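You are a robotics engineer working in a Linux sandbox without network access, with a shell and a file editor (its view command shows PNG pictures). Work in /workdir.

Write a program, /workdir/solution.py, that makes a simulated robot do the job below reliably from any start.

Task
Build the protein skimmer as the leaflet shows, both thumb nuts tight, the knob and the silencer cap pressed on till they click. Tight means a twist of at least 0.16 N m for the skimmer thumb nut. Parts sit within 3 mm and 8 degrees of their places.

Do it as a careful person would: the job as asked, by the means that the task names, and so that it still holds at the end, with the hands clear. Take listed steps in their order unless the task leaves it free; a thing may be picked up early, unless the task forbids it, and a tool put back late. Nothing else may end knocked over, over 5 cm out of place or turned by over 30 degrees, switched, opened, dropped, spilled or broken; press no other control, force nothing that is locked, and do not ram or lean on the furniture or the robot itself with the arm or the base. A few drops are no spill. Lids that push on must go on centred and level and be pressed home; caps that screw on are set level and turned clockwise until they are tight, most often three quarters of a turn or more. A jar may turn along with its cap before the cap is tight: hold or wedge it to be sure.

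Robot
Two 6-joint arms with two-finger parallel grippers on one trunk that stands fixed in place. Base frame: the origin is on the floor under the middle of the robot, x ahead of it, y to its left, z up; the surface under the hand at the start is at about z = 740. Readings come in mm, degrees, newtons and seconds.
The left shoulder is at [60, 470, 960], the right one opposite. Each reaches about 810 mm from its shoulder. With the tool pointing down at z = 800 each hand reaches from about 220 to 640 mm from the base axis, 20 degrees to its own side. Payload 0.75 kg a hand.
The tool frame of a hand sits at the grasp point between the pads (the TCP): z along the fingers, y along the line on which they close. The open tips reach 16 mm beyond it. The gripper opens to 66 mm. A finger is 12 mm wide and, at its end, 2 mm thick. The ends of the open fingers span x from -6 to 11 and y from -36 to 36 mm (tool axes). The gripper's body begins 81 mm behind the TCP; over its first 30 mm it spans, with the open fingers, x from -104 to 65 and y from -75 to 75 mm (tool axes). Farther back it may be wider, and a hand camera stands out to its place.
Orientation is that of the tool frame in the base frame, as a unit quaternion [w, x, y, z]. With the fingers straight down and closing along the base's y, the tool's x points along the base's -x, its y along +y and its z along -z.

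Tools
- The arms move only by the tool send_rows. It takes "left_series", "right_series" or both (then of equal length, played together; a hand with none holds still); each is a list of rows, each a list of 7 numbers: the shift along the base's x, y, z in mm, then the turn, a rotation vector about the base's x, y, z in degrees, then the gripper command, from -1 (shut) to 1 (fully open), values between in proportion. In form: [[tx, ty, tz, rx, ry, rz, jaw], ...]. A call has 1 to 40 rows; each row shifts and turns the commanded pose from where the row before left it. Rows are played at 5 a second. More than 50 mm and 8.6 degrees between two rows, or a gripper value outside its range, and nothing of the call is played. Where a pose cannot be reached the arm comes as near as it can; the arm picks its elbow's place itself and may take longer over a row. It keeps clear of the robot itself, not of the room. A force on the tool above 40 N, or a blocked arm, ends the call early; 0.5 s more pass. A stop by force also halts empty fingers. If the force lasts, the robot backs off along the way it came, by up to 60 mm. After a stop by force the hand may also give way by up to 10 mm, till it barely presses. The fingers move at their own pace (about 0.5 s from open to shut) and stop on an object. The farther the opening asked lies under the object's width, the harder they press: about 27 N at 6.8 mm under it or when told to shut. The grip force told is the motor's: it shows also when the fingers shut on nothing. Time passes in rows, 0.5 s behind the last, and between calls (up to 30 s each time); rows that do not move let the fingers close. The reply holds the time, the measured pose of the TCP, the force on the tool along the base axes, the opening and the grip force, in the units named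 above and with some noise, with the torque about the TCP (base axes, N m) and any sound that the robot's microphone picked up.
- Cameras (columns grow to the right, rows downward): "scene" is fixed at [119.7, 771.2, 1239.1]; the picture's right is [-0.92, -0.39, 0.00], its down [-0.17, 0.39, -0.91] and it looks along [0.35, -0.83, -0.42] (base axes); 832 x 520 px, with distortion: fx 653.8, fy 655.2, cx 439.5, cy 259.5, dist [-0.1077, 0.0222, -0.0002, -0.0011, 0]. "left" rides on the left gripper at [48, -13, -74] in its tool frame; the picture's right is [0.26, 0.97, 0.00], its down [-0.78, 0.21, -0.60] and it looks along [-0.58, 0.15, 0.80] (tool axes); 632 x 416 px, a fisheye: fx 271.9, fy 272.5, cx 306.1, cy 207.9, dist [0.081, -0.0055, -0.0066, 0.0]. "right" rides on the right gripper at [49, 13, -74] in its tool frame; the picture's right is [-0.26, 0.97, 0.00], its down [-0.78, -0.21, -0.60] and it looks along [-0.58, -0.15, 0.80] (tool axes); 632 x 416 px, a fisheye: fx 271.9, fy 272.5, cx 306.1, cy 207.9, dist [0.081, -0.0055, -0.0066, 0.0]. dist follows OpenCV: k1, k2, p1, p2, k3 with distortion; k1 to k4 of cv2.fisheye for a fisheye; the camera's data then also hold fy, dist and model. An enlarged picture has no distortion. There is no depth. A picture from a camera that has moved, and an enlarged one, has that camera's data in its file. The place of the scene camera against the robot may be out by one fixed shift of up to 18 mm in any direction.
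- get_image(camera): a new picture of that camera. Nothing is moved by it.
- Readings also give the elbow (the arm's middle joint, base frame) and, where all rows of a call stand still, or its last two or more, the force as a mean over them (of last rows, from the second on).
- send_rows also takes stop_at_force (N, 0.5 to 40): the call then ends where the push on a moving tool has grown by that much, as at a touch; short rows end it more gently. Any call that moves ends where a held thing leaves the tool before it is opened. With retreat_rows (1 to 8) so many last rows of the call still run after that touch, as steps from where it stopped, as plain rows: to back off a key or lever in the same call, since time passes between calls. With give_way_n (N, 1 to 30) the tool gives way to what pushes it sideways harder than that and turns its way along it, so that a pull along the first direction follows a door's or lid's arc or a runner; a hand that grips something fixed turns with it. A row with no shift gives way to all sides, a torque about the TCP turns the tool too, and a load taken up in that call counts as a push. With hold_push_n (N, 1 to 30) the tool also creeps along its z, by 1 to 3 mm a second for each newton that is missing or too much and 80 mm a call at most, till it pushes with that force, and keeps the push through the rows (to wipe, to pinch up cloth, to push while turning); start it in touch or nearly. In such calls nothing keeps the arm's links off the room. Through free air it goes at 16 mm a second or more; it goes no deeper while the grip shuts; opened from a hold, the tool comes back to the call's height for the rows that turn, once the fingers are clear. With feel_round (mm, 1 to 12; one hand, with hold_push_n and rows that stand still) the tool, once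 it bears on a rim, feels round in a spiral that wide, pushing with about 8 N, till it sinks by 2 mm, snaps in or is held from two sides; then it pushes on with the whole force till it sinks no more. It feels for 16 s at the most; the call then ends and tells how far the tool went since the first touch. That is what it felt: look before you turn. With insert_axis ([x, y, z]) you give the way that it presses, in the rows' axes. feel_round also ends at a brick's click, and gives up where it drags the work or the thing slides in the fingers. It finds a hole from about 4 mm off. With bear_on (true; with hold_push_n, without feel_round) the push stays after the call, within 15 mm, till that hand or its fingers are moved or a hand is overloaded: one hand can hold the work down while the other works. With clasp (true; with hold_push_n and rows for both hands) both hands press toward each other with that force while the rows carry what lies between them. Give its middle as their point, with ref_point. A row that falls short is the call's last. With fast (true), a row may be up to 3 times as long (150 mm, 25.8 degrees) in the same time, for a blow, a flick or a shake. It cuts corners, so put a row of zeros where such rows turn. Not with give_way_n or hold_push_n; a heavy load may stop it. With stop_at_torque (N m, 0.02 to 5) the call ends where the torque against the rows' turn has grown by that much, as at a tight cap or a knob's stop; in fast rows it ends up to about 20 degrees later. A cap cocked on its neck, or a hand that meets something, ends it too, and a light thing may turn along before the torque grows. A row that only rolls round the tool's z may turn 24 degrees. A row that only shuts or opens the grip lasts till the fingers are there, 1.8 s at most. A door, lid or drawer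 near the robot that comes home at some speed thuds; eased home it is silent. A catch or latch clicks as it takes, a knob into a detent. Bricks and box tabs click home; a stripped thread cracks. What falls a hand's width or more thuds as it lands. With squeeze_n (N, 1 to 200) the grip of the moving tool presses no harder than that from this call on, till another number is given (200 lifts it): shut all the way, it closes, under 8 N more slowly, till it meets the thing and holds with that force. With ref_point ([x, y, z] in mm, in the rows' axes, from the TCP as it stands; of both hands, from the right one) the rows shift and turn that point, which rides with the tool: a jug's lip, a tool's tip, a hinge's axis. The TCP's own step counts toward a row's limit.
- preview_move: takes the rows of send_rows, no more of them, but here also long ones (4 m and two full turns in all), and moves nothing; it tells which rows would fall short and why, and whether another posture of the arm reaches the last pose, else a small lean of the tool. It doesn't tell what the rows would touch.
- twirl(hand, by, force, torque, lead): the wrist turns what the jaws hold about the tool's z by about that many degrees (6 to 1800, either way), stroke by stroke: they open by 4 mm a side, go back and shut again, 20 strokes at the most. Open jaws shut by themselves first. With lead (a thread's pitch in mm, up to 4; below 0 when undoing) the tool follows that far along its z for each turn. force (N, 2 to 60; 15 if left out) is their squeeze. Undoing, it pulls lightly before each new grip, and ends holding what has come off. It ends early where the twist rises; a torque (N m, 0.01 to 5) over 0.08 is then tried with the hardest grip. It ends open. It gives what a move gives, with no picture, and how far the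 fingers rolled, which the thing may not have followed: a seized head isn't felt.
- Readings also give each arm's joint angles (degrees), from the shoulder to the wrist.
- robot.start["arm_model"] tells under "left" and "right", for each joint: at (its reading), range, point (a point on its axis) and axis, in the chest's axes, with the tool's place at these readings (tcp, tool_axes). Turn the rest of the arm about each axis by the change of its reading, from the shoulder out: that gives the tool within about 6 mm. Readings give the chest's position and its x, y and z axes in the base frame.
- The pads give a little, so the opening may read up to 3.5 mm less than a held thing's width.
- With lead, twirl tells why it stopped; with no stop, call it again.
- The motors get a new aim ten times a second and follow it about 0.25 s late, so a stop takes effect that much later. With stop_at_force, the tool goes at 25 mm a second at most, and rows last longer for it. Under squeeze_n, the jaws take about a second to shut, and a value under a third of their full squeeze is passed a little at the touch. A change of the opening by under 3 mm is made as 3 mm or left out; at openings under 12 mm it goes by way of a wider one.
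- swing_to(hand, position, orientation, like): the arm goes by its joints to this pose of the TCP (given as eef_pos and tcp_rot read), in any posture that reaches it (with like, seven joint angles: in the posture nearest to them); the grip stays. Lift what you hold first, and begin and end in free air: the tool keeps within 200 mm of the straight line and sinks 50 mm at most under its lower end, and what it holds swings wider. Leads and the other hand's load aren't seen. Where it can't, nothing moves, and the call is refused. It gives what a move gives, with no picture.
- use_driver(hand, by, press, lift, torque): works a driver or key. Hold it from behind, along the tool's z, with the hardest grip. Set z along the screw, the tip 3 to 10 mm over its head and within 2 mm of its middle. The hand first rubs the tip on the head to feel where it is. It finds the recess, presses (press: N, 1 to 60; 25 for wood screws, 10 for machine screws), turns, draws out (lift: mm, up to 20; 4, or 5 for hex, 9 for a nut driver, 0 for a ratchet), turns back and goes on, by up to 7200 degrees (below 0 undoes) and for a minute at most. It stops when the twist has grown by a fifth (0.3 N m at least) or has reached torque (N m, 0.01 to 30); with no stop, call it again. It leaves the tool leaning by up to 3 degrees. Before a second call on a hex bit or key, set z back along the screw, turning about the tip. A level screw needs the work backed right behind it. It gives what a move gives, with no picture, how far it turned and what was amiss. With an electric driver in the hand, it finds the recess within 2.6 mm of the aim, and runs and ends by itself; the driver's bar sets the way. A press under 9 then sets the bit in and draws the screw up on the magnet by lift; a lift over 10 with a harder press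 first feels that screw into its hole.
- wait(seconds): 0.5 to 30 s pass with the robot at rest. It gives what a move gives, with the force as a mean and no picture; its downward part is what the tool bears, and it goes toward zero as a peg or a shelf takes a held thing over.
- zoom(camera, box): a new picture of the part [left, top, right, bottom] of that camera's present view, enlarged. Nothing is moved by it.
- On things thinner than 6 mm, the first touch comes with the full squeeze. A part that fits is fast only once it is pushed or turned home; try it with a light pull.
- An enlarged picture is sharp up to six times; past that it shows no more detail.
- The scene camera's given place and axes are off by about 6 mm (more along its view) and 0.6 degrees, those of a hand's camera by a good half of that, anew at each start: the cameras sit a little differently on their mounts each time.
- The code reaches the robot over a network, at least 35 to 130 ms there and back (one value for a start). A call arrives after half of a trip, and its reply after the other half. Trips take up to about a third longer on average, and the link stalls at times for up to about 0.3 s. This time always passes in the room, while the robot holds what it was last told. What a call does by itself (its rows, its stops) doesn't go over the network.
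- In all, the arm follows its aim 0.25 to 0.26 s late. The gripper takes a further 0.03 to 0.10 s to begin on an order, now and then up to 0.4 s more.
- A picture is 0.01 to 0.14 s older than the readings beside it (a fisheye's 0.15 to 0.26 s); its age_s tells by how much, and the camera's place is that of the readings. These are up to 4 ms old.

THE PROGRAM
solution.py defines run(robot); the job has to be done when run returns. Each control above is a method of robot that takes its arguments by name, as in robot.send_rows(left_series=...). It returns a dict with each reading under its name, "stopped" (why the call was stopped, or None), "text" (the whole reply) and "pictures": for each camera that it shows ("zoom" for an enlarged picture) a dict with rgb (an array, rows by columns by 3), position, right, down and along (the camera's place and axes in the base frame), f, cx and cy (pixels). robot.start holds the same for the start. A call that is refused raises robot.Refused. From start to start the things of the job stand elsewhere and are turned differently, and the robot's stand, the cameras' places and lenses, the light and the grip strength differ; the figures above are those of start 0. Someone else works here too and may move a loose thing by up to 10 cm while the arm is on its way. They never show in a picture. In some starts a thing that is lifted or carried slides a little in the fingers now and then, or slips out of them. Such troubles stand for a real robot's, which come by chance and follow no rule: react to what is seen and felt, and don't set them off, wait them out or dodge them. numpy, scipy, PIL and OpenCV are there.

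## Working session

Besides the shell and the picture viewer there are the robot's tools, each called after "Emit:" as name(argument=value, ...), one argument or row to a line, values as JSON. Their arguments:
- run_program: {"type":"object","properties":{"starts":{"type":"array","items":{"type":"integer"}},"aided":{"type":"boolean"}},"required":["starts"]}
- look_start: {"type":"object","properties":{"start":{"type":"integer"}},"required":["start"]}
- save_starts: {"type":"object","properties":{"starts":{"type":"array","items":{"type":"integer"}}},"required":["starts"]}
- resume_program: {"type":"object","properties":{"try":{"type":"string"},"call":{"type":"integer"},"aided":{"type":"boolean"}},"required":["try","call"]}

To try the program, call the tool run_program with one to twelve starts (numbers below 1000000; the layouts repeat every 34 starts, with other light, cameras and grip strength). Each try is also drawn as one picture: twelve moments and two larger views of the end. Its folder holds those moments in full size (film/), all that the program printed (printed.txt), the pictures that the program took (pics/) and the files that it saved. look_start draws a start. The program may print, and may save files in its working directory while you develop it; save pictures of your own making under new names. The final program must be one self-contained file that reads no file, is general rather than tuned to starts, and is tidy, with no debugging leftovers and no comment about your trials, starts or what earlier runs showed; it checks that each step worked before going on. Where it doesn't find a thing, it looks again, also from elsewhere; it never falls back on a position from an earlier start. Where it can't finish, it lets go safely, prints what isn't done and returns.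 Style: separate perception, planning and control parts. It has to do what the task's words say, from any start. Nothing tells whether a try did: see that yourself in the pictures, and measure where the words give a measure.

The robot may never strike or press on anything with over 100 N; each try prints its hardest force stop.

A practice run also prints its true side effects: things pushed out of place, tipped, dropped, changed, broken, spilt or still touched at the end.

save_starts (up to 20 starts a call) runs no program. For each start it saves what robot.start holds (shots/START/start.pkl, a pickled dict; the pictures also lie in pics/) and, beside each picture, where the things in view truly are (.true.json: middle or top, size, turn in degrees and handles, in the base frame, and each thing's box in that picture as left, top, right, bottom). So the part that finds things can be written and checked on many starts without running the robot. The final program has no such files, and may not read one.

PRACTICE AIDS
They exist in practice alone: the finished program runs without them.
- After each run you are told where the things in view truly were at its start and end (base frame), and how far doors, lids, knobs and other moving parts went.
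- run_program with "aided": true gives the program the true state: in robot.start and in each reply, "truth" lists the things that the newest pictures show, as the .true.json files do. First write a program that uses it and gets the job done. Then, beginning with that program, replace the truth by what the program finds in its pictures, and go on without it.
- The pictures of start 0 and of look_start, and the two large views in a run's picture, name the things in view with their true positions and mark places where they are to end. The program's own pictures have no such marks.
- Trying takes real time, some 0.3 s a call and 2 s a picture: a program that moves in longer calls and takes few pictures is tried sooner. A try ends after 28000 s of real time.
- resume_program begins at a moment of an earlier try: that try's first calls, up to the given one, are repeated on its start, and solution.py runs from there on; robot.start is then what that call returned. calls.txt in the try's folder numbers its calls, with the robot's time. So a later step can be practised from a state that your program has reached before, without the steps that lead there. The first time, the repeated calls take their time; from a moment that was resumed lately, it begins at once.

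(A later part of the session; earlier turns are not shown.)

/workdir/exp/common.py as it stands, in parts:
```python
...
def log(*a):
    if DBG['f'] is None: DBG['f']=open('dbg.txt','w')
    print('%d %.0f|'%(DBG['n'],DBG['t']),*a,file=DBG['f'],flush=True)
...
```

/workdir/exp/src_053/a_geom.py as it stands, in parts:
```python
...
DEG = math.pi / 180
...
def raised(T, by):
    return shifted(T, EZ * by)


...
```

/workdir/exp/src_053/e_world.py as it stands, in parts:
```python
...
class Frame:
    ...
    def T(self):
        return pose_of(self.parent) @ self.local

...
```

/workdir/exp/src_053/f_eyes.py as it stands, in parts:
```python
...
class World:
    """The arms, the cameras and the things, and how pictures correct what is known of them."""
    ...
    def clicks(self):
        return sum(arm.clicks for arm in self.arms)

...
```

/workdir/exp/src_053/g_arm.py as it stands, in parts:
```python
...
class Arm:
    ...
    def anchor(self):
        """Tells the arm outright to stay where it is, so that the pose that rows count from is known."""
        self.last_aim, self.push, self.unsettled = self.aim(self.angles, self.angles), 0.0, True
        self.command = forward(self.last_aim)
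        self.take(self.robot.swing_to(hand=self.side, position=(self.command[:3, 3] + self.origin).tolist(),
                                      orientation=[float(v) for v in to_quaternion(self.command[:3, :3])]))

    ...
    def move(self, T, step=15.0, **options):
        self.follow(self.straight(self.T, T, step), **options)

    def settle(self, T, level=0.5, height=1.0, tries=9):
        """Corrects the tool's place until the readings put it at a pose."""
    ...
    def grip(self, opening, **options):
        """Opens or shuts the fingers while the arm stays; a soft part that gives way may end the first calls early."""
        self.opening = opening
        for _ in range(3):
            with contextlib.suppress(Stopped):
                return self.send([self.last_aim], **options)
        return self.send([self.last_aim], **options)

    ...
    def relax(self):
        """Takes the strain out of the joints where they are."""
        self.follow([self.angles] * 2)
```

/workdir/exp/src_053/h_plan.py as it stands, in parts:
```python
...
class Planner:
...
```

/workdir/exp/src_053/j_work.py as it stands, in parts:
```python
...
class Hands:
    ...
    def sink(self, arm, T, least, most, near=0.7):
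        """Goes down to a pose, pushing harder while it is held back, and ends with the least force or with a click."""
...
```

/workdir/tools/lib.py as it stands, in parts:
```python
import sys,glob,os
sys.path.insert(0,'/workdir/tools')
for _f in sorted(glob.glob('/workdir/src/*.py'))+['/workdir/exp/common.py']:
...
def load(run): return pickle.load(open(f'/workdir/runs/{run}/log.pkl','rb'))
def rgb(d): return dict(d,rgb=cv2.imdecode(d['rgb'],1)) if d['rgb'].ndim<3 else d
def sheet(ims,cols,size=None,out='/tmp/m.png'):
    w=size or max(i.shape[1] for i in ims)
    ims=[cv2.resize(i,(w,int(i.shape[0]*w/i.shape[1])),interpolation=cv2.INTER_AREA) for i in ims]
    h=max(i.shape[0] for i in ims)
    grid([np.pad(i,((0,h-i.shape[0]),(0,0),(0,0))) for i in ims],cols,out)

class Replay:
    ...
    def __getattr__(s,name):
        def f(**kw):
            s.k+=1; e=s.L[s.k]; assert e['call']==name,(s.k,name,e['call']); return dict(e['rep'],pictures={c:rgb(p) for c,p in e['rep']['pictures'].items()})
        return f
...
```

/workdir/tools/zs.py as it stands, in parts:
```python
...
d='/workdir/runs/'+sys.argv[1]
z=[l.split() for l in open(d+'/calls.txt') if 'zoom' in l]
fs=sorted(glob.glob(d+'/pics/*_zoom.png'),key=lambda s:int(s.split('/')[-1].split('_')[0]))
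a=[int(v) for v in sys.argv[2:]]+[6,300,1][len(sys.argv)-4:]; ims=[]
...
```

View /tmp/m.png

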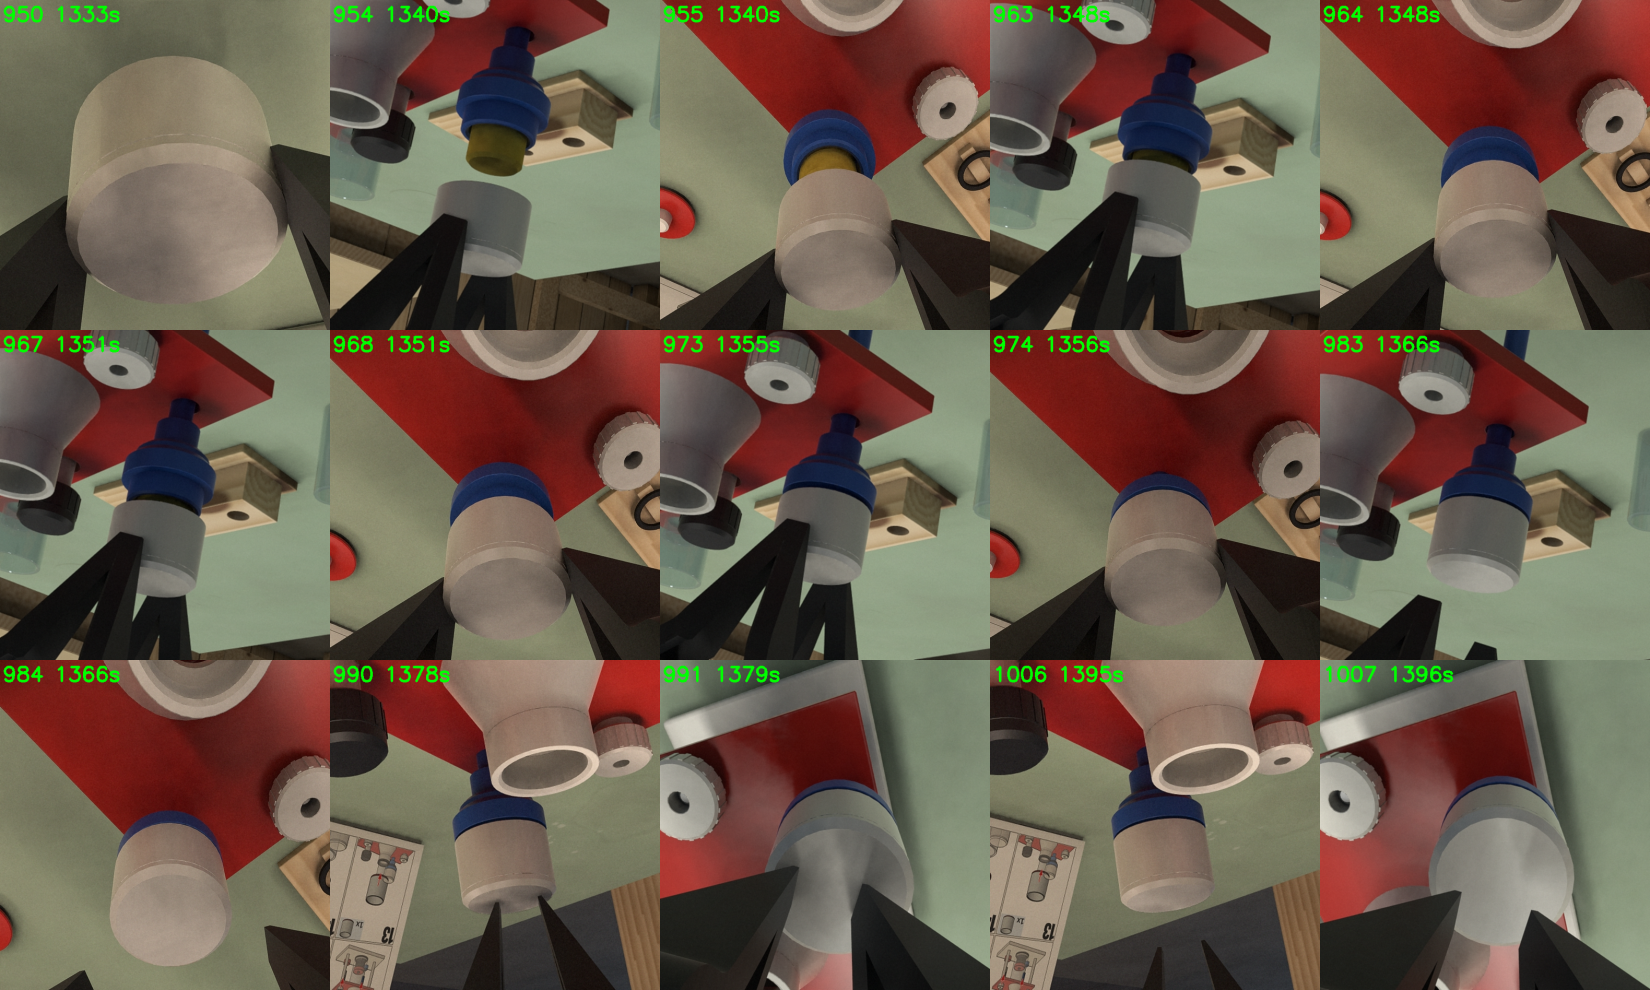

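View /workdir/runs/052_start177/film.png

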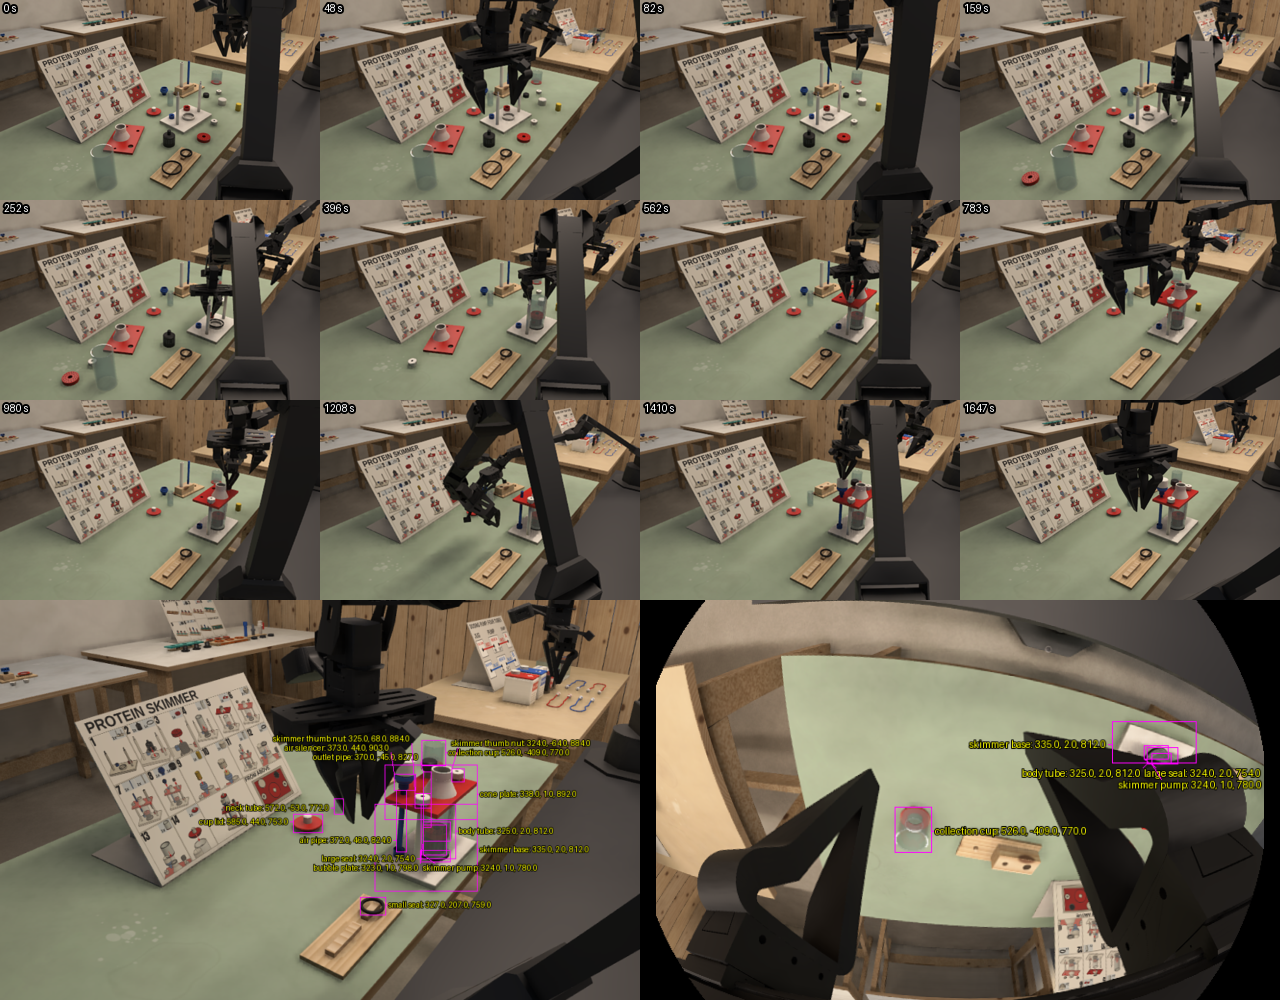

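```bash
cd /workdir && for r in runs/05[01]_*; do echo $r $(awk '/CHECKPOINT 12/{f=1} /CHECKPOINT 13/{f=0} f' $r/dbg.txt | grep -E "FITTED|PUSHED|snap|measured|sink" | awk '/sink/{last=$4; next} /snap/{printf "SNAP@%s(prev %s) ", $1,last; next} /measured/{m=$0; sub(/.*\[/,"",m); printf "m%s ", $(NF>0?0:0) ~ /x/ ? "" : ""; next} {sub(/.*cap /,""); printf "%s | ", $0}' | cut -c1-230); done; awk '/CHECKPOINT 12/{f=1} /CHECKPOINT 13/{f=0} f' runs/051_start156/dbg.txt | cut -c1-150
```

```text
runs/050_start148 m m m m SNAP@1006(prev 10.0) [-0.07 -0.05 0.25] tilt 0.4 True |
runs/050_start149 m m m m [-0.26 -0.27 1.4 ] tilt 0.4 False | SNAP@1042(prev 20.0) [-0.05 0.04 0.41] tilt 0.3 True to 0.2 |
runs/050_start150 m m m m SNAP@996(prev 10.0) [-0.01 0.02 0.28] tilt 0.2 True |
runs/050_start151 m m m m [0.24 0.23 1.43] tilt 0.2 False | SNAP@1008(prev 15.0) [0.16 0.05 0.18] tilt 0.1 True to 0.1 |
runs/050_start152 m m m m [0.45 0.14 1.36] tilt 0.4 False | SNAP@993(prev 15.0) [0.09 0.04 0.22] tilt 0.1 True to 0.2 |
runs/050_start153 m m m m [-0.42 -0.27 1.53] tilt 0.3 False | SNAP@986(prev 15.0) [-0.08 0.02 0.33] tilt 0.2 True to 0.1 |
runs/050_start154 m m m m [-0.43 -0.61 1.48] tilt 0.2 False | SNAP@984(prev 15.0) [-0.07 -0.04 0.13] tilt 0.2 True to 0.7 |
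runs/050_start155 m m m m SNAP@989(prev 5.0) [-0.04 0.08 0.24] tilt 0.2 True |
runs/051_start156 m m m m m [-0.32 0.14 1.45] tilt 0.2 False | SNAP@1004(prev 10.0) [ 0.04 -0.01 0.35] tilt 0.1 True to 0.1 |
runs/051_start157 m m m m [0.58 0.07 1.42] tilt 0.4 False | SNAP@1000(prev 15.0) [ 0.01 -0.07 0.16] tilt 0.5 True to 0.1 |
runs/051_start158 m m m m [0.41 0.18 1.42] tilt 0.2 False | SNAP@1037(prev 20.0) [ 0.18 -0. 0.23] tilt 0.3 True to 0.5 |
runs/051_start159 m m m m [-0.18 -0.09 1.38] tilt 0.4 False | SNAP@1030(prev 15.0) [-0.09 0.01 0.22] tilt 0.2 True to 0.5 |
runs/051_start166 m m m m [-0.73 -0.99 1.14] tilt 0.4 False | SNAP@973(prev 10.0) [ 0.14 -0.29 0.59] tilt 0.2 True to 0.3 |
runs/051_start167 m m m m [-0.33 -0.1 1.38] tilt 0.3 False | SNAP@1021(prev 15.0) [-0.06 -0.05 0.13] tilt 0.1 True to 0.3 |
runs/051_start170 m m m m [0.12 0.14 1.55] tilt 0.2 False | SNAP@1003(prev 15.0) [0.1 0.13 0.24] tilt 0.3 True to 0.4 |
runs/051_start176 m m m m [0.31 0.1 1.45] tilt 0.4 False | SNAP@984(prev 15.0) [0.11 0.11 0.05] tilt 0.4 True to 0.4 |
941 1390| CHECKPOINT 12 silencer cap
941 1390| pick silencer cap right lean 28 cost 2.1
944 1397|    fit right silencer cap q0.69 n450 [-0.1 -0.3  0.1 -0.   0.  -0. ]
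948 1402|   at [-0.6  -0.19 -0.25  0.01  0.06 -0.09]
949 1403|   width 36.0
952 1406|    fit right silencer cap q0.63 n450 [-1.1 -0.4  0.5 -0.1  0.2 -0. ]
956 1414|    fit left cone plate q0.87 n360 [ 0.  -0.5  0.1  0.  -0.  -0. ]
956 1414|    fit left silencer q0.82 n450 [ 0.3 -0.1 -0.2 -0.3 -0.1 -0. ]
956 1414|    fit left silencer cap q0.83 n269 [-0.2 -0.6  0.5 -0.1 -0.1  0.1]
957 1414|    fit right cone plate q0.97 n64 [-0.1 -0.1  0.2  0.   0.   0. ]
957 1414|    fit right silencer q0.76 n319 [-0.   0.4 -0.2  0.3 -0.  -0.1]
957 1414|    fit right silencer cap q0.74 n442 [ 0.1  0.3 -0.2  0.1  0.1 -0.1]
957 1414|   measured [-0.62 -1.35 36.75] tilt 0.2 F [ 9.6 16.8  2.6]
959 1417|   aligned [0. 0.] [ 0.47 -0.32 21.59]
960 1418|   landed [ 0.11 -1.1  16.85] [-0.7 -0.1  1.2]
962 1419|    fit left cone plate q0.87 n423 [-0.3  0.3 -0.3  0.   0.   0. ]
962 1419|    fit left silencer q0.76 n450 [-0.  -0.2 -0.3 -0.2 -0.1  0. ]
962 1419|    fit left silencer cap q0.79 n260 [ 0.  -0.2 -0.5 -0.   0.   0. ]
963 1419|    fit right cone plate q0.87 n237 [ 0.3 -0.   0.  -0.  -0.   0. ]
963 1419|    fit right silencer q0.82 n242 [ 0.1 -0.  -0.1  0.1  0.  -0.1]
963 1419|    fit right silencer cap q0.75 n415 [ 0.1  0.1  0.   0.   0.1 -0. ]
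963 1419|   measured [ 0.82 -1.78 16.18] tilt 0.5 F [-1.4 -2.9  0.3]
966 1424|   aligned [-0.06  0.55] [-0.36  0.88 22.99]
967 1425|   landed [-0.38  0.88 18.69] [10.  16.7  1.4]
969 1426|    fit left cone plate q0.88 n422 [ 0.1 -0.1  0.2  0.  -0.   0.1]
969 1426|    fit left silencer q0.77 n450 [ 0.2 -0.1 -0.1 -0.1 -0.   0. ]
969 1426|    fit left silencer cap q0.79 n252 [ 0.  -0.1  0.2 -0.1 -0.   0. ]
970 1426|    fit right cone plate q0.91 n175 [ 0.   0.1  0.  -0.  -0.   0. ]
970 1426|    fit right silencer q0.76 n309 [ 0.   0.2 -0.5  0.2 -0.1 -0.1]
970 1426|    fit right silencer cap q0.74 n409 [ 0.   0.1 -0.1  0.1  0.1 -0. ]
970 1426|   measured [-0.39  0.73 18.97] tilt 0.1 F [ 9.7 16.3  0.6]
971 1426|    fit left cone plate q0.88 n443 [-0.2  0.1 -0.2  0.   0.  -0. ]
971 1426|    fit left silencer q0.76 n450 [ 0.  -0.2 -0.2 -0.1 -0.1  0. ]
971 1426|    fit left silencer cap q0.80 n256 [-0.1 -0.2 -0.2  0.   0.  -0. ]
972 1426|    fit right cone plate q0.92 n157 [ 0.3 -0.2  0.  -0.   0.   0. ]
972 1426|    fit right silencer q0.76 n321 [ 0.2  0.1 -0.3  0.2 -0.1 -0.1]
972 1426|    fit right silencer cap q0.75 n437 [ 0.1  0.2  0.1  0.   0.  -0. ]
972 1426|   measured [-0.35  0.69 19.01] tilt 0.1 F [ 9.7 16.3  0.6]
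974 1430|   aligned [0. 0.] [-0.16 -0.07  9.95]
975 1431|   landed [1.16 0.77 7.61] [ -8.  -15.   -2.4]
977 1432|    fit left cone plate q0.89 n450 [ 0.2  0.1  0.1  0.  -0.  -0. ]
977 1432|    fit left silencer q0.79 n420 [ 0.5 -0.1  0.2 -0.1 -0.1 -0. ]
977 1432|    fit left silencer cap q0.82 n255 [ 0.2  0.2 -0.2  0.1 -0.1  0.1]
978 1432|    fit right cone plate q0.86 n280 [-0.2 -0.1  0.1  0.  -0.   0. ]
978 1432|    fit right silencer q0.82 n223 [ 0.2 -0.2 -0.   0.1  0.1 -0. ]
978 1432|    fit right silencer cap q0.75 n418 [ 0.   0.   0.  -0.   0.1 -0.1]
978 1432|   measured [0.34 0.44 7.37] tilt 0.4 F [ -7.4 -14.6  -3.4]
979 1434|   sink 0.0 [-0.47  0.6   3.04] [0.7 2.3 3.5]
980 1435|   sink 0.0 [0.58 0.06 1.56] [3.6 4.9 1.4]
981 1437|   sink 5.0 [-0.13 -0.66  1.22] [ 8.  12.6  6.2]
982 1438|   sink 10.0 [-0.07 -0.28  0.87] [-4.6 -8.8 10. ]
987 1443|    fit left cone plate q0.89 n450 [ 0.   0.2  0.1  0.  -0.   0.1]
987 1443|    fit left silencer q0.78 n333 [-0.1 -0.5  0.1  0.  -0.2 -0. ]
987 1443|    fit left silencer cap q0.76 n355 [ 0.3  0.2  0.1  0.7  0.1 -0. ]
988 1443|    fit right cone plate q0.96 n103 [-0.3 -0.2 -0.  -0.   0.   0. ]
988 1443|    fit right silencer q0.78 n108 [-0.  -0.3 -0.4  0.1  0.  -0.1]
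988 1443|    fit right silencer cap q0.77 n387 [-0.1  0.2 -0.  -0.   0.  -0. ]
988 1443| FITTED silencer cap [-0.32  0.14  1.45] tilt 0.2 False
988 1443| push silencer cap left lean 0
994 1455|    fit right cone plate q0.84 n450 [-0.1 -0.1  0.  -0.  -0.   0. ]
994 1455|    fit right silencer q0.77 n291 [ 0.  -0.  -0.1  0.1  0.1 -0. ]
994 1455|    fit right silencer cap q0.69 n358 [ 0.1  0.1 -0.1 -0.  -0.  -0. ]
995 1455|    fit left cone plate q0.79 n347 [-0.1  0.1  0.2  0.  -0.1  0.1]
995 1455|    fit left silencer q0.78 n87 [ 0.   0.   0.1  0.1  0.  -0. ]
995 1455|    fit left silencer cap q0.76 n327 [-0. -0.  0.  0.  0. -0.]
1000 1461|   sink 0.0 [-0.47  0.37  1.38] [-2.3  3.6  5.2]
1001 1462|   sink 0.0 [-0.29  0.39  1.48] [ 3.6 -4.1 -0.2]
1002 1463|   sink 5.0 [ 0.77 -0.08  1.33] [ 5.2 -5.9  8.7]
1003 1464|   sink 10.0 [0.39 0.28 1.05] [ 3.7 -3.5 15.4]
1004 1466|    TEXT send_rows heard: snap
1004 1466|   sink 15.0 [ 0.12  0.48 -0.1 ] [ 1.6 -2.  18.4]
1008 1469|    fit right cone plate q0.82 n450 [ 0.1  0.1  0.2 -0.  -0.  -0. ]
1008 1469|    fit right silencer q0.84 n224 [ 0.3  0.1 -0.   0.2  0.  -0.1]
1008 1469|    fit right silencer cap q0.67 n361 [ 0.2  0.2  0.1 -0.1  0.   0. ]
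1009 1469|    fit left cone plate q0.80 n337 [-0.1 -0.  -0.1 -0.  -0.   0.2]
1009 1469|    fit left silencer q0.80 n52 [-0.2 -0.1 -0.1  0.  -0.   0. ]
1009 1469|    fit left silencer cap q0.66 n361 [-0.2 -0.  -0.1  0.1  0.   0. ]
1009 1469| PUSHED silencer cap [ 0.04 -0.01  0.35] tilt 0.1 True to 0.1
```

```bash
cd /workdir && cat > /tmp/t13.py <<'E'
import sys; sys.path.insert(0,'/workdir/tools')
from lib import *
d='/workdir/runs/052_start177'
z=[l.split() for l in open(d+'/calls.txt') if 'zoom' in l]
fs=sorted(glob.glob(d+'/pics/*_zoom.png'),key=lambda s:int(s.split('/')[-1].split('_')[0]))
F={int(c[0]):f for c,f in zip(z,fs)}; print([k for k in F if k>1000])
ims=[]
def add(im,t): im=np.ascontiguousarray(im); cv2.putText(im,t,(5,40),0,1.2,(0,255,0),3); ims.append(im)
ks=[k for k in F if k>1000]
for k in 973,983,990,1006,ks[6],ks[-2]: add(cv2.imread(F[k]),'177 %d'%k)
L={e['n']:e for e in load('051_start156')}
for k in 987,994,1008: add(rgb(L[k]['rep']['pictures']['zoom'])['rgb'][...,::-1],'156 %d'%k)
sheet(ims,3,560)
E
python3 /tmp/t13.py
```

```text
[1006, 1007, 1012, 1013, 1033, 1034, 1039, 1040, 1057, 1058, 1063, 1064, 1080, 1081, 1086, 1087, 1108, 1109, 1114, 1115, 1129, 1130, 1135, 1136, 1151, 1152, 1157, 1158, 1180, 1181, 1186, 1187, 1201, 1202, 1207, 1208, 1223, 1224, 1229, 1230, 1246, 1247]
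```

View /tmp/m.png

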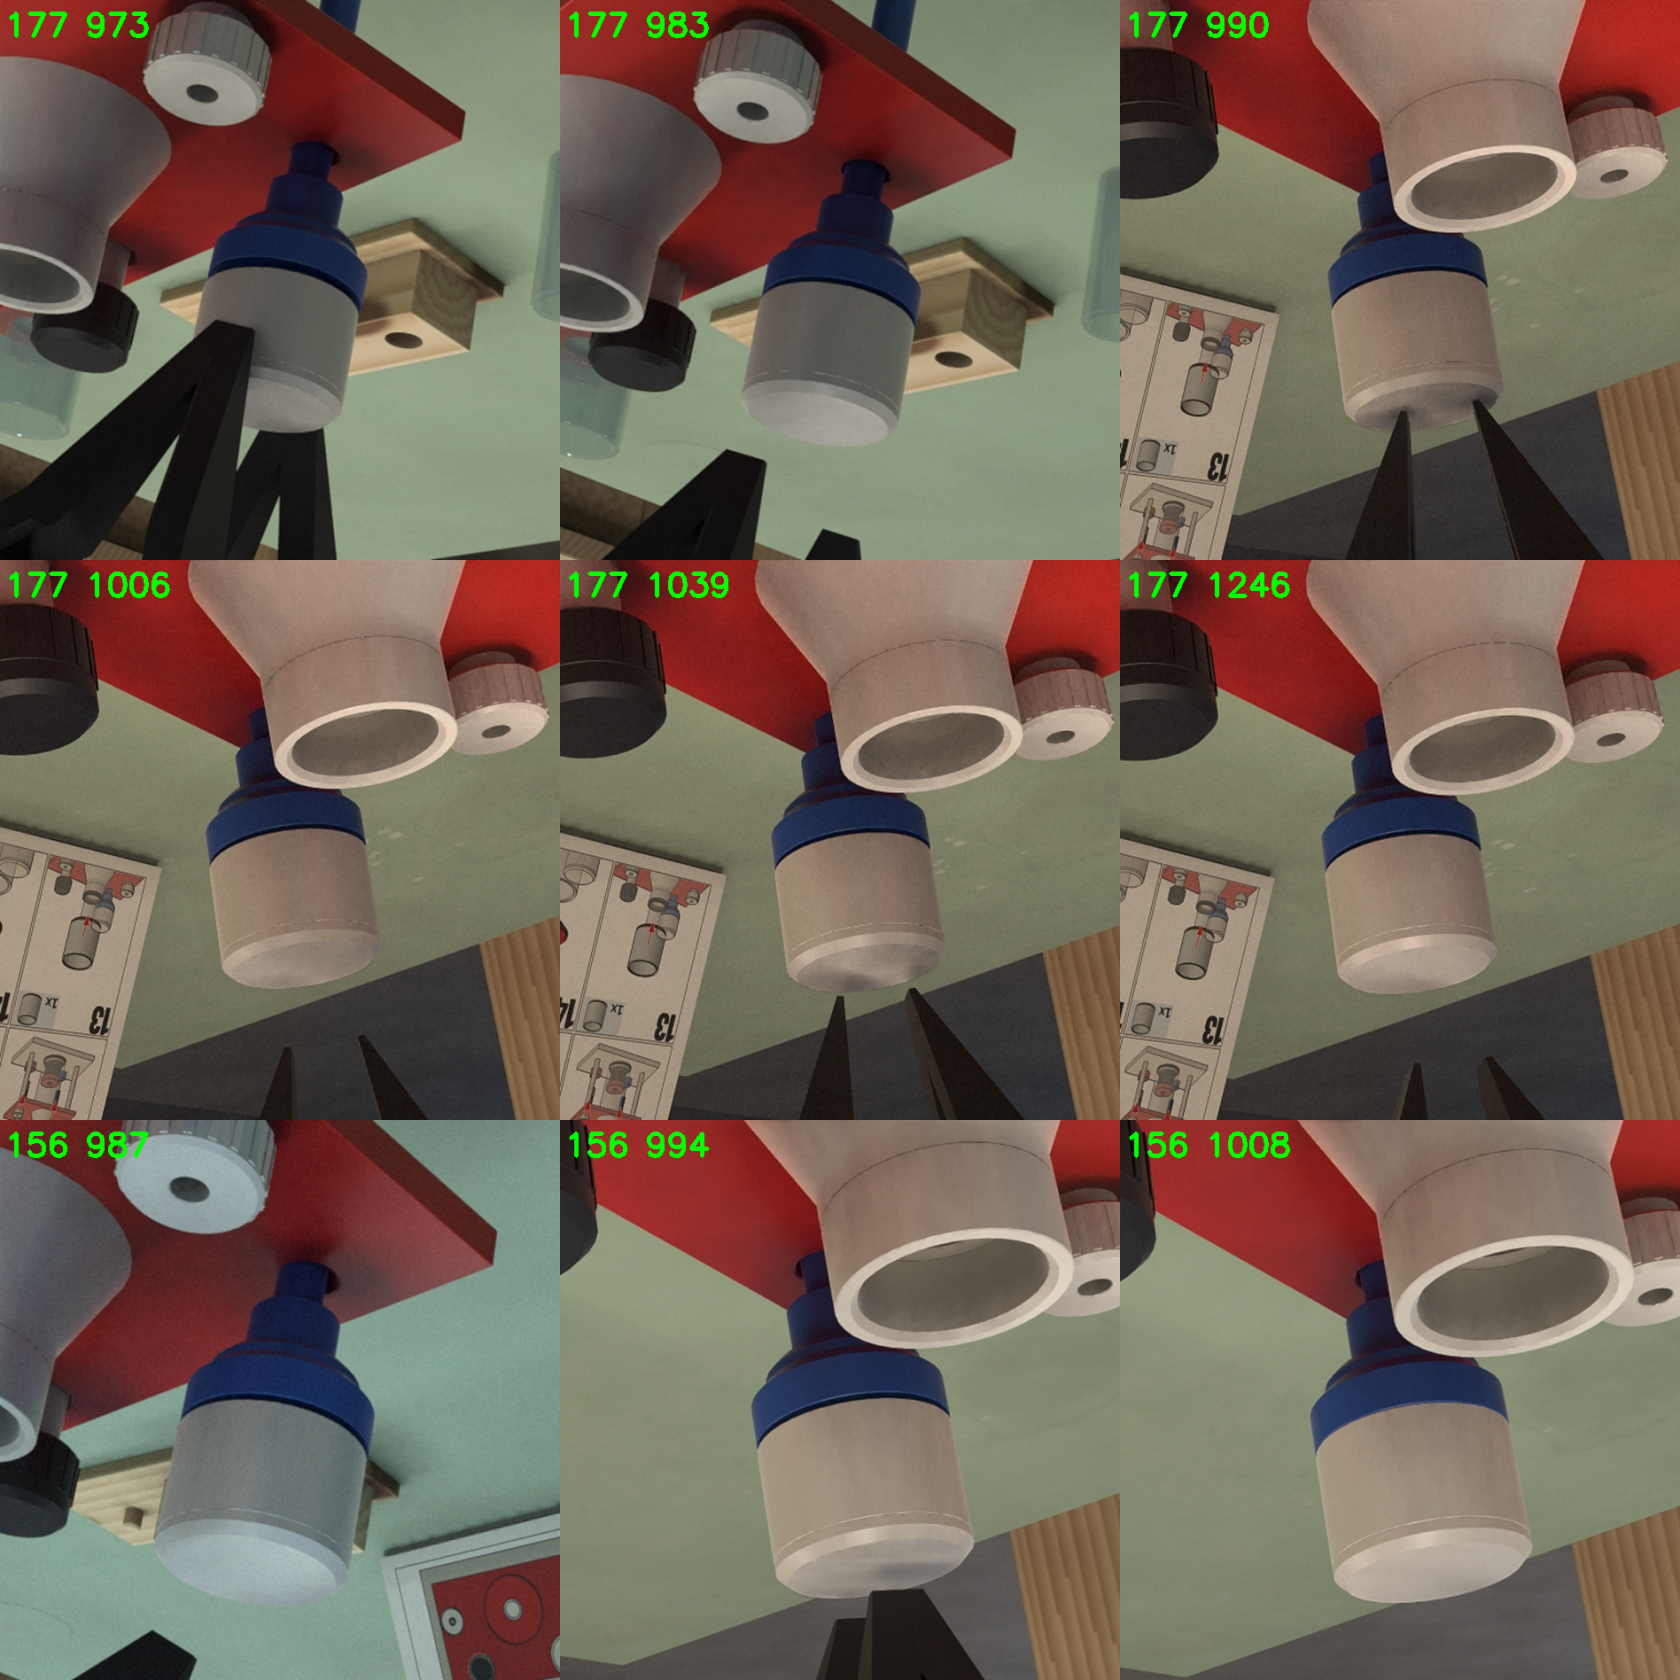

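```bash
cd /workdir; cat tools/mk.sh; cat > exp/probe.py <<'E'
def main(r):
    now=r.start; log(now['text'])
    s0=pickle.load(open('/workdir/runs/051_start156/log.pkl','rb'))[0]['rep']
    r.start=dict(s0,**{k:v for k,v in now.items() if k!='pictures'})
    w=World(r); a=w.arms[0]; H=Hands(w,Planner(w))
    def pic(tag):
        rep=r.wait(seconds=0.5); z=r.zoom(camera='right',box=[226,128,386,288]); cv2.imwrite('p_%03d_%s.png'%(r.n,tag),z['pictures']['zoom']['rgb'][...,::-1])
        log('TRUTH',[(t['name'],t['centre']) for t in z.get('truth',[]) if any(k in t['name'] for k in ('silencer','air pipe','base'))])
    a.opening=a.width; a.anchor(); T0=a.T.copy(); log('T0',T0[:3,3],T0[:3,2],a.angles/DEG,a.width); pic('start')
    for top in 35,45:
        try: H.sink(a,raised(T0,-4),top,top)
        except Stopped as e: log('stopped',e); a.relax()
        pic('after%d'%top); a.move(T0,3); a.settle(T0,.4,1)
        if w.clicks(): return
    a.grip(0); a.settle(T0,.4,1)
    try: H.sink(a,raised(T0,-4),35,35)
    except Stopped as e: log('stopped',e); a.relax()
    pic('shut'); a.move(T0,3)
E
sh tools/mk.sh exp/probe.py; grep -n "def ledge" -A14 src/h_plan.py; grep -n "def push" -A28 src/h_plan.py
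```

```text
cd /workdir; cat src/*.py exp/common.py "$@" > solution.py
68:def ledge(thing):
69-    """How far apart and how high on a part the fingertips push it: on its top rim, unless its grip names a better place."""
70-    rim = [r for solid in thing.solids if isinstance(solid, Lathe) for r, z in solid.a if z == thing.height]
71-    return GRIPS[thing.kind].ledge or (sum(rim) - 1.7, thing.height)
72-
73-
74-def touch(thing, spin, lean):
75-    """The tool's pose in a part's axes with the fingertips resting on its ledge."""
76-    R = tool_axes(spin, lean)
77-    return pose(ledge(thing)[1] * EZ - R @ (PADS + [5 * np.sign(lean), 0, 2]), R)
78-
79-
80-def open_width(thing):
81-    return min(GRIPS[thing.kind].width + 12, Arm.OPEN)
82-
225:    def push(self, thing, goal):
226-        """The best way to push a part down to a pose with the fingertips, one of them on its higher side."""
227-        obstacles, best = Obstacles.of_things(self.standing(thing)).near(goal[:3, 3], 260), Carry()
228-        for lean, arm in itertools.product(LEANS[:8], self.world.arms):
229-            touches = [touch(thing, spin, lean) for spin in SPINS]
230-            own = (lean / (7 * DEG)) ** 2 + np.array([
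231-                norm(twist_between(arm.T, goal @ G) / spreads(300, 300, 180, 180))
232-                + (np.cross(thing.T[:3, 2], (goal @ G)[:3, 1])[2] / (3 * DEG)) ** 2 for G in touches])
233-            costs = own + self.grasp_costs(arm, thing, goal, touches, thing.T[2, 3] - goal[2, 3] + 24, obstacles,
234-                                           best.cost - own, ledge(thing)[0] + 5)
235-            if costs.min() < best.cost:
236-                best = Carry(costs.min(), arm, touches[costs.argmin()], goal)
237-        return best
238-
239-    def crowded(self, arm, poses):
240-        """Whether the other arm is too near for the tool to go to some poses."""
241-        other = self.world.other(arm)
242-        neighbour = Obstacles.of_arm(other, other.angles)
243-        postures = [arm.solve(T, limits=False) for T in poses]
244-        return any(neighbour.gap(*body, 45) < 45 for q in postures if q is not None for body in arm.bodies(q))
245-
246-    def free_places(self, thing, tilt=0):
247-        """Poses on the table at which a part would rest clear of everything, the handiest first."""
248-        taken = np.vstack([apply(T, cloud(other.kind))[::3, :2] for other, T in self.standing(thing)])
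249-        radius = np.linalg.norm(apply(resting(thing.kind, tilt), cloud(thing.kind))[:, :2], axis=1).max()
250-        spots = lattice(np.arange(270, 600, 20), np.arange(-480, 481, 20)).astype(float)
251-        room = cKDTree(taken).query(spots)[0] - radius
252-        for other, T in self.reserved:
253-            room = np.minimum(room, cKDTree(apply(T, cloud(other.kind))[:, :2]).query(spots)[0] - radius - 35)
```

Emit:
resume_program(
  try="052_start177",
  call=994,
  aided=true,
)

```text
start 177: the program ran to its end; ended at 1450 s after 63 calls; force stops 1, the hardest at 41 N; side effects: none; picture: runs/054_start177/film.png
truly, at the start (base frame, mm): skimmer base middle [451.0, 8.0, 812.0], turned -97.0 degrees; large seal middle [325.0, 286.0, 759.0], turned -88.0 degrees; skimmer pump middle [410.0, 181.0, 768.0], turned 5.0 degrees; bubble plate middle [331.0, 86.0, 746.0], turned 104.0 degrees; body tube middle [443.0, 426.0, 795.0], turned 170.0 degrees; cone plate middle [549.0, 246.0, 765.0], turned 117.0 degrees; outlet pipe middle [594.0, -172.0, 823.0], turned -97.0 degrees; air pipe middle [588.0, -222.0, 820.0], turned -97.0 degrees; air silencer middle [656.0, -123.0, 758.0], turned -104.0 degrees; silencer foam middle [314.0, -184.0, 756.0], turned -159.0 degrees; neck tube middle [572.0, -53.0, 772.0], turned 89.0 degrees; small seal middle [327.0, 207.0, 759.0], turned -88.0 degrees; collection cup middle [526.0, -409.0, 770.0], turned 95.0 degrees; cup lid middle [585.0, 44.0, 753.0], turned -107.0 degrees; skimmer thumb nut middle [347.0, -23.0, 748.0], turned -11.0 degrees; skimmer thumb nut middle [453.0, -287.0, 748.0], turned -24.0 degrees
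truly, at the end (base frame, mm): skimmer base middle [334.0, 2.0, 812.0], turned -91.0 degrees; large seal middle [324.0, 2.0, 754.0], turned -47.0 degrees; skimmer pump middle [323.0, 2.0, 780.0], turned -26.0 degrees; bubble plate middle [323.0, 2.0, 798.0], turned 98.0 degrees; body tube middle [325.0, 2.0, 812.0], turned 144.0 degrees; cone plate middle [338.0, 1.0, 892.0], turned -91.0 degrees; outlet pipe middle [370.0, -45.0, 827.0], turned -62.0 degrees; air pipe middle [371.0, 48.0, 824.0], turned -64.0 degrees; air silencer middle [370.0, 47.0, 903.0], turned -76.0 degrees; silencer foam middle [371.0, 47.0, 917.0], turned 155.0 degrees; neck tube middle [572.0, -53.0, 772.0], turned 89.0 degrees; small seal middle [327.0, 207.0, 759.0], turned -88.0 degrees; collection cup middle [526.0, -409.0, 770.0], turned 95.0 degrees; cup lid middle [585.0, 44.0, 753.0], turned -107.0 degrees; skimmer thumb nut middle [325.0, 68.0, 884.0], turned 61.0 degrees; skimmer thumb nut middle [323.0, -64.0, 884.0], turned -67.0 degrees
```

```bash
cd /workdir; cut -c1-260 runs/054_start177/dbg.txt | head -90; ls runs/054_start177
```

```text
0 0| time: 1382.0
left_eef_pos: [368.1, 36.0, 959.5]
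left_tcp_rot: [0.006, 0.877, 0.48, 0.008]
left_force: [8.8, -11.3, 1.0]
left_ft_torque: [0.0, 0.04, -0.06]
left_grip_width: 15.2
left_gripper_force: 0.0
left_joint angles: [55.0, 37.3, 0.0, 53.2, -0.9, 88.6, -67.7]
left_elbow: [191.9, 282.0, 1162.1]
right_eef_pos: [249.3, -151.0, 1009.5]
right_tcp_rot: [0.264, -0.496, 0.806, 0.187]
right_force: [0.1, -0.4, 1.9]
right_ft_torque: [-0.12, 0.11, -0.02]
right_grip_width: 65.5
right_gripper_force: 0.0
right_joint angles: [55.6, -17.6, 0.0, 126.4, 12.3, 34.6, -15.4]
right_elbow: [41.0, -498.1, 1264.0]
left joints allow a turn about the tool's z of: [100.0, -240.0]
chest position: [0.1, 0.0, 960.1]
chest axes: [[1.0, 0.0, 0.0], [0.0, 1.0, 0.0], [0.0, 0.0, 1.0]]
1 1383| T0 [372.19  35.9  959.64] [ 0.02 -0.   -1.  ] [-54.95  37.36  53.21   0.87  88.57  67.68] 15.2
3 1384| TRUTH [('skimmer base', [334.0, 2.0, 812.0]), ('air pipe', [372.0, 46.0, 824.0]), ('air silencer', [372.0, 45.0, 903.0]), ('silencer foam', [373.0, 44.0, 917.0])]
4 1385|   sink 0.0 [ 0.01 -0.1   0.37] [-2.3  3.2  1.3]
5 1386|   sink 0.0 [ 0.37 -0.46  0.44] [-5.4  7.8 -0.1]
6 1388|   sink 5.0 [-0.55  0.45  0.26] [  6.6 -10.1   8.5]
7 1389|   sink 10.0 [ 0.02 -0.3   0.18] [-3.2  4.5 10.5]
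8 1390|   sink 15.0 [-0.38  0.38 -0.02] [ 2.2 -3.6 18.4]
9 1391|   sink 20.0 [-0.09 -0.39 -0.22] [-5.2  7.6 18.7]
10 1392|   sink 25.0 [-1.95  1.38 -0.04] [ 4.6 -6.4 20.6]
11 1394|   sink 30.0 [-1.4   0.4  -0.44] [-7.   9.8 26.6]
12 1397|   sink 35.0 [-0.31 -0.72 -0.35] [-7.   9.7 31.2]
15 1399| TRUTH [('skimmer base', [334.0, 2.0, 812.0]), ('air pipe', [372.0, 46.0, 824.0]), ('air silencer', [373.0, 44.0, 903.0]), ('silencer foam', [373.0, 43.0, 917.0])]
18 1401|   anchored [ 1.15 -1.85  2.33 -0.5  -0.26  0.01]
22 1405|   sink 0.0 [ 1.73 -0.52  2.31] [ 6.6 -9.2  3.5]
23 1406|   sink 5.0 [-0.34  0.35  0.38] [ 2.3 -3.1  0.1]
24 1407|   sink 5.0 [-0.19  0.01  0.15] [ 6.1 -8.5  8. ]
25 1408|   sink 10.0 [-0.17 -0.39  0.15] [ 0.4  0.3 13.5]
26 1410|   sink 15.0 [-0.59  0.07  0.07] [ 3.3 -6.4 19.7]
27 1411|   sink 20.0 [-0.17 -0.52 -0.02] [-4.1  4.5 19.2]
28 1412|   sink 25.0 [-0.81  0.77 -0.22] [ 4.7 -9.  27. ]
29 1414|   sink 30.0 [ 0.   -0.23 -0.32] [-0.5  0.2 31.8]
30 1415|   sink 35.0 [-0.01 -0.31 -0.42] [-1.6  1.7 33.8]
31 1416|    TEXT send_rows stopped in row 3 (left hand): the force on the tool passed its limit at 41 N (the readings are from after the stop); the commanded pose is now the measured one
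32 1417| stopped stopped in row 3 (left hand): the force on the tool passed its limit at 41 N (the readings are from after the stop); the commanded pose is now the measured one
35 1419| TRUTH [('skimmer base', [334.0, 2.0, 812.0]), ('air pipe', [371.0, 47.0, 824.0]), ('air silencer', [372.0, 46.0, 903.0]), ('silencer foam', [372.0, 45.0, 917.0])]
51 1432|   sink 0.0 [-0.1  -0.12  0.27] [  6.8 -10.    8.9]
52 1433|   sink 0.0 [ 0.02 -0.26  0.37] [-8.3 11.8 -1.4]
53 1434|   sink 5.0 [-0.08 -0.22  0.25] [ 3.9 -5.9  5.6]
54 1436|   sink 10.0 [-0.85  0.45  0.38] [ 0.9 -2.8  7.6]
55 1437|   sink 15.0 [ 1.3  -2.09  0.07] [-4.3  6.2 14. ]
56 1440|   sink 20.0 [-3.08  2.48  0.25] [-1.3 -0.4 12.3]
57 1443|   sink 25.0 [-0.66 -0.64 -0.34] [-2.5  3.8 24.1]
58 1444|   sink 30.0 [-1.71  0.99 -0.23] [ 6.1 -8.6 26.7]
59 1447|   sink 35.0 [-1.13 -0.36 -0.54] [-6.2  7.8 31.1]
62 1449| TRUTH [('skimmer base', [334.0, 2.0, 812.0]), ('air pipe', [371.0, 48.0, 824.0]), ('air silencer', [370.0, 47.0, 903.0]), ('silencer foam', [371.0, 47.0, 917.0])]
calls.txt
dbg.txt
film
film.png
fits
fits.pkl
log.pkl
p_003_start.png
p_015_after35.png
p_035_after45.png
p_062_shut.png
pics
printed.txt
solution.py
```

```bash
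cd /workdir; python3 - <<'E'
import sys; sys.path.insert(0,'tools')
from lib import *
sheet([cv2.imread(f) for f in sorted(glob.glob('runs/054_start177/p_*.png'))],2,632)
L=load('054_start177')
for e in L:
    if e['call']=='zoom': print([ (t['name'],{k:v for k,v in t.items() if k not in('name','box')}) for t in e['rep']['truth'] if 'silencer' in t['name']]); print([t['name'] for t in e['rep']['truth']]); break
E
```

```text
[('air silencer', {'centre': [372.0, 45.0, 903.0], 'size': [37.0, 37.0, 36.0], 'yaw': -76.0, 'tilt': 1, 'foot_top_z': [885.0, 921.0]}), ('silencer foam', {'centre': [373.0, 44.0, 917.0], 'size': [22.0, 22.0, 32.0], 'yaw': 155.0, 'tilt': 1, 'foot_top_z': [901.0, 933.0]})]
['skimmer base', 'large seal', 'skimmer pump', 'bubble plate', 'body tube', 'cone plate', 'outlet pipe', 'air pipe', 'air silencer', 'silencer foam', 'neck tube', 'small seal', 'collection cup', 'cup lid', 'skimmer thumb nut', 'skimmer thumb nut']
```

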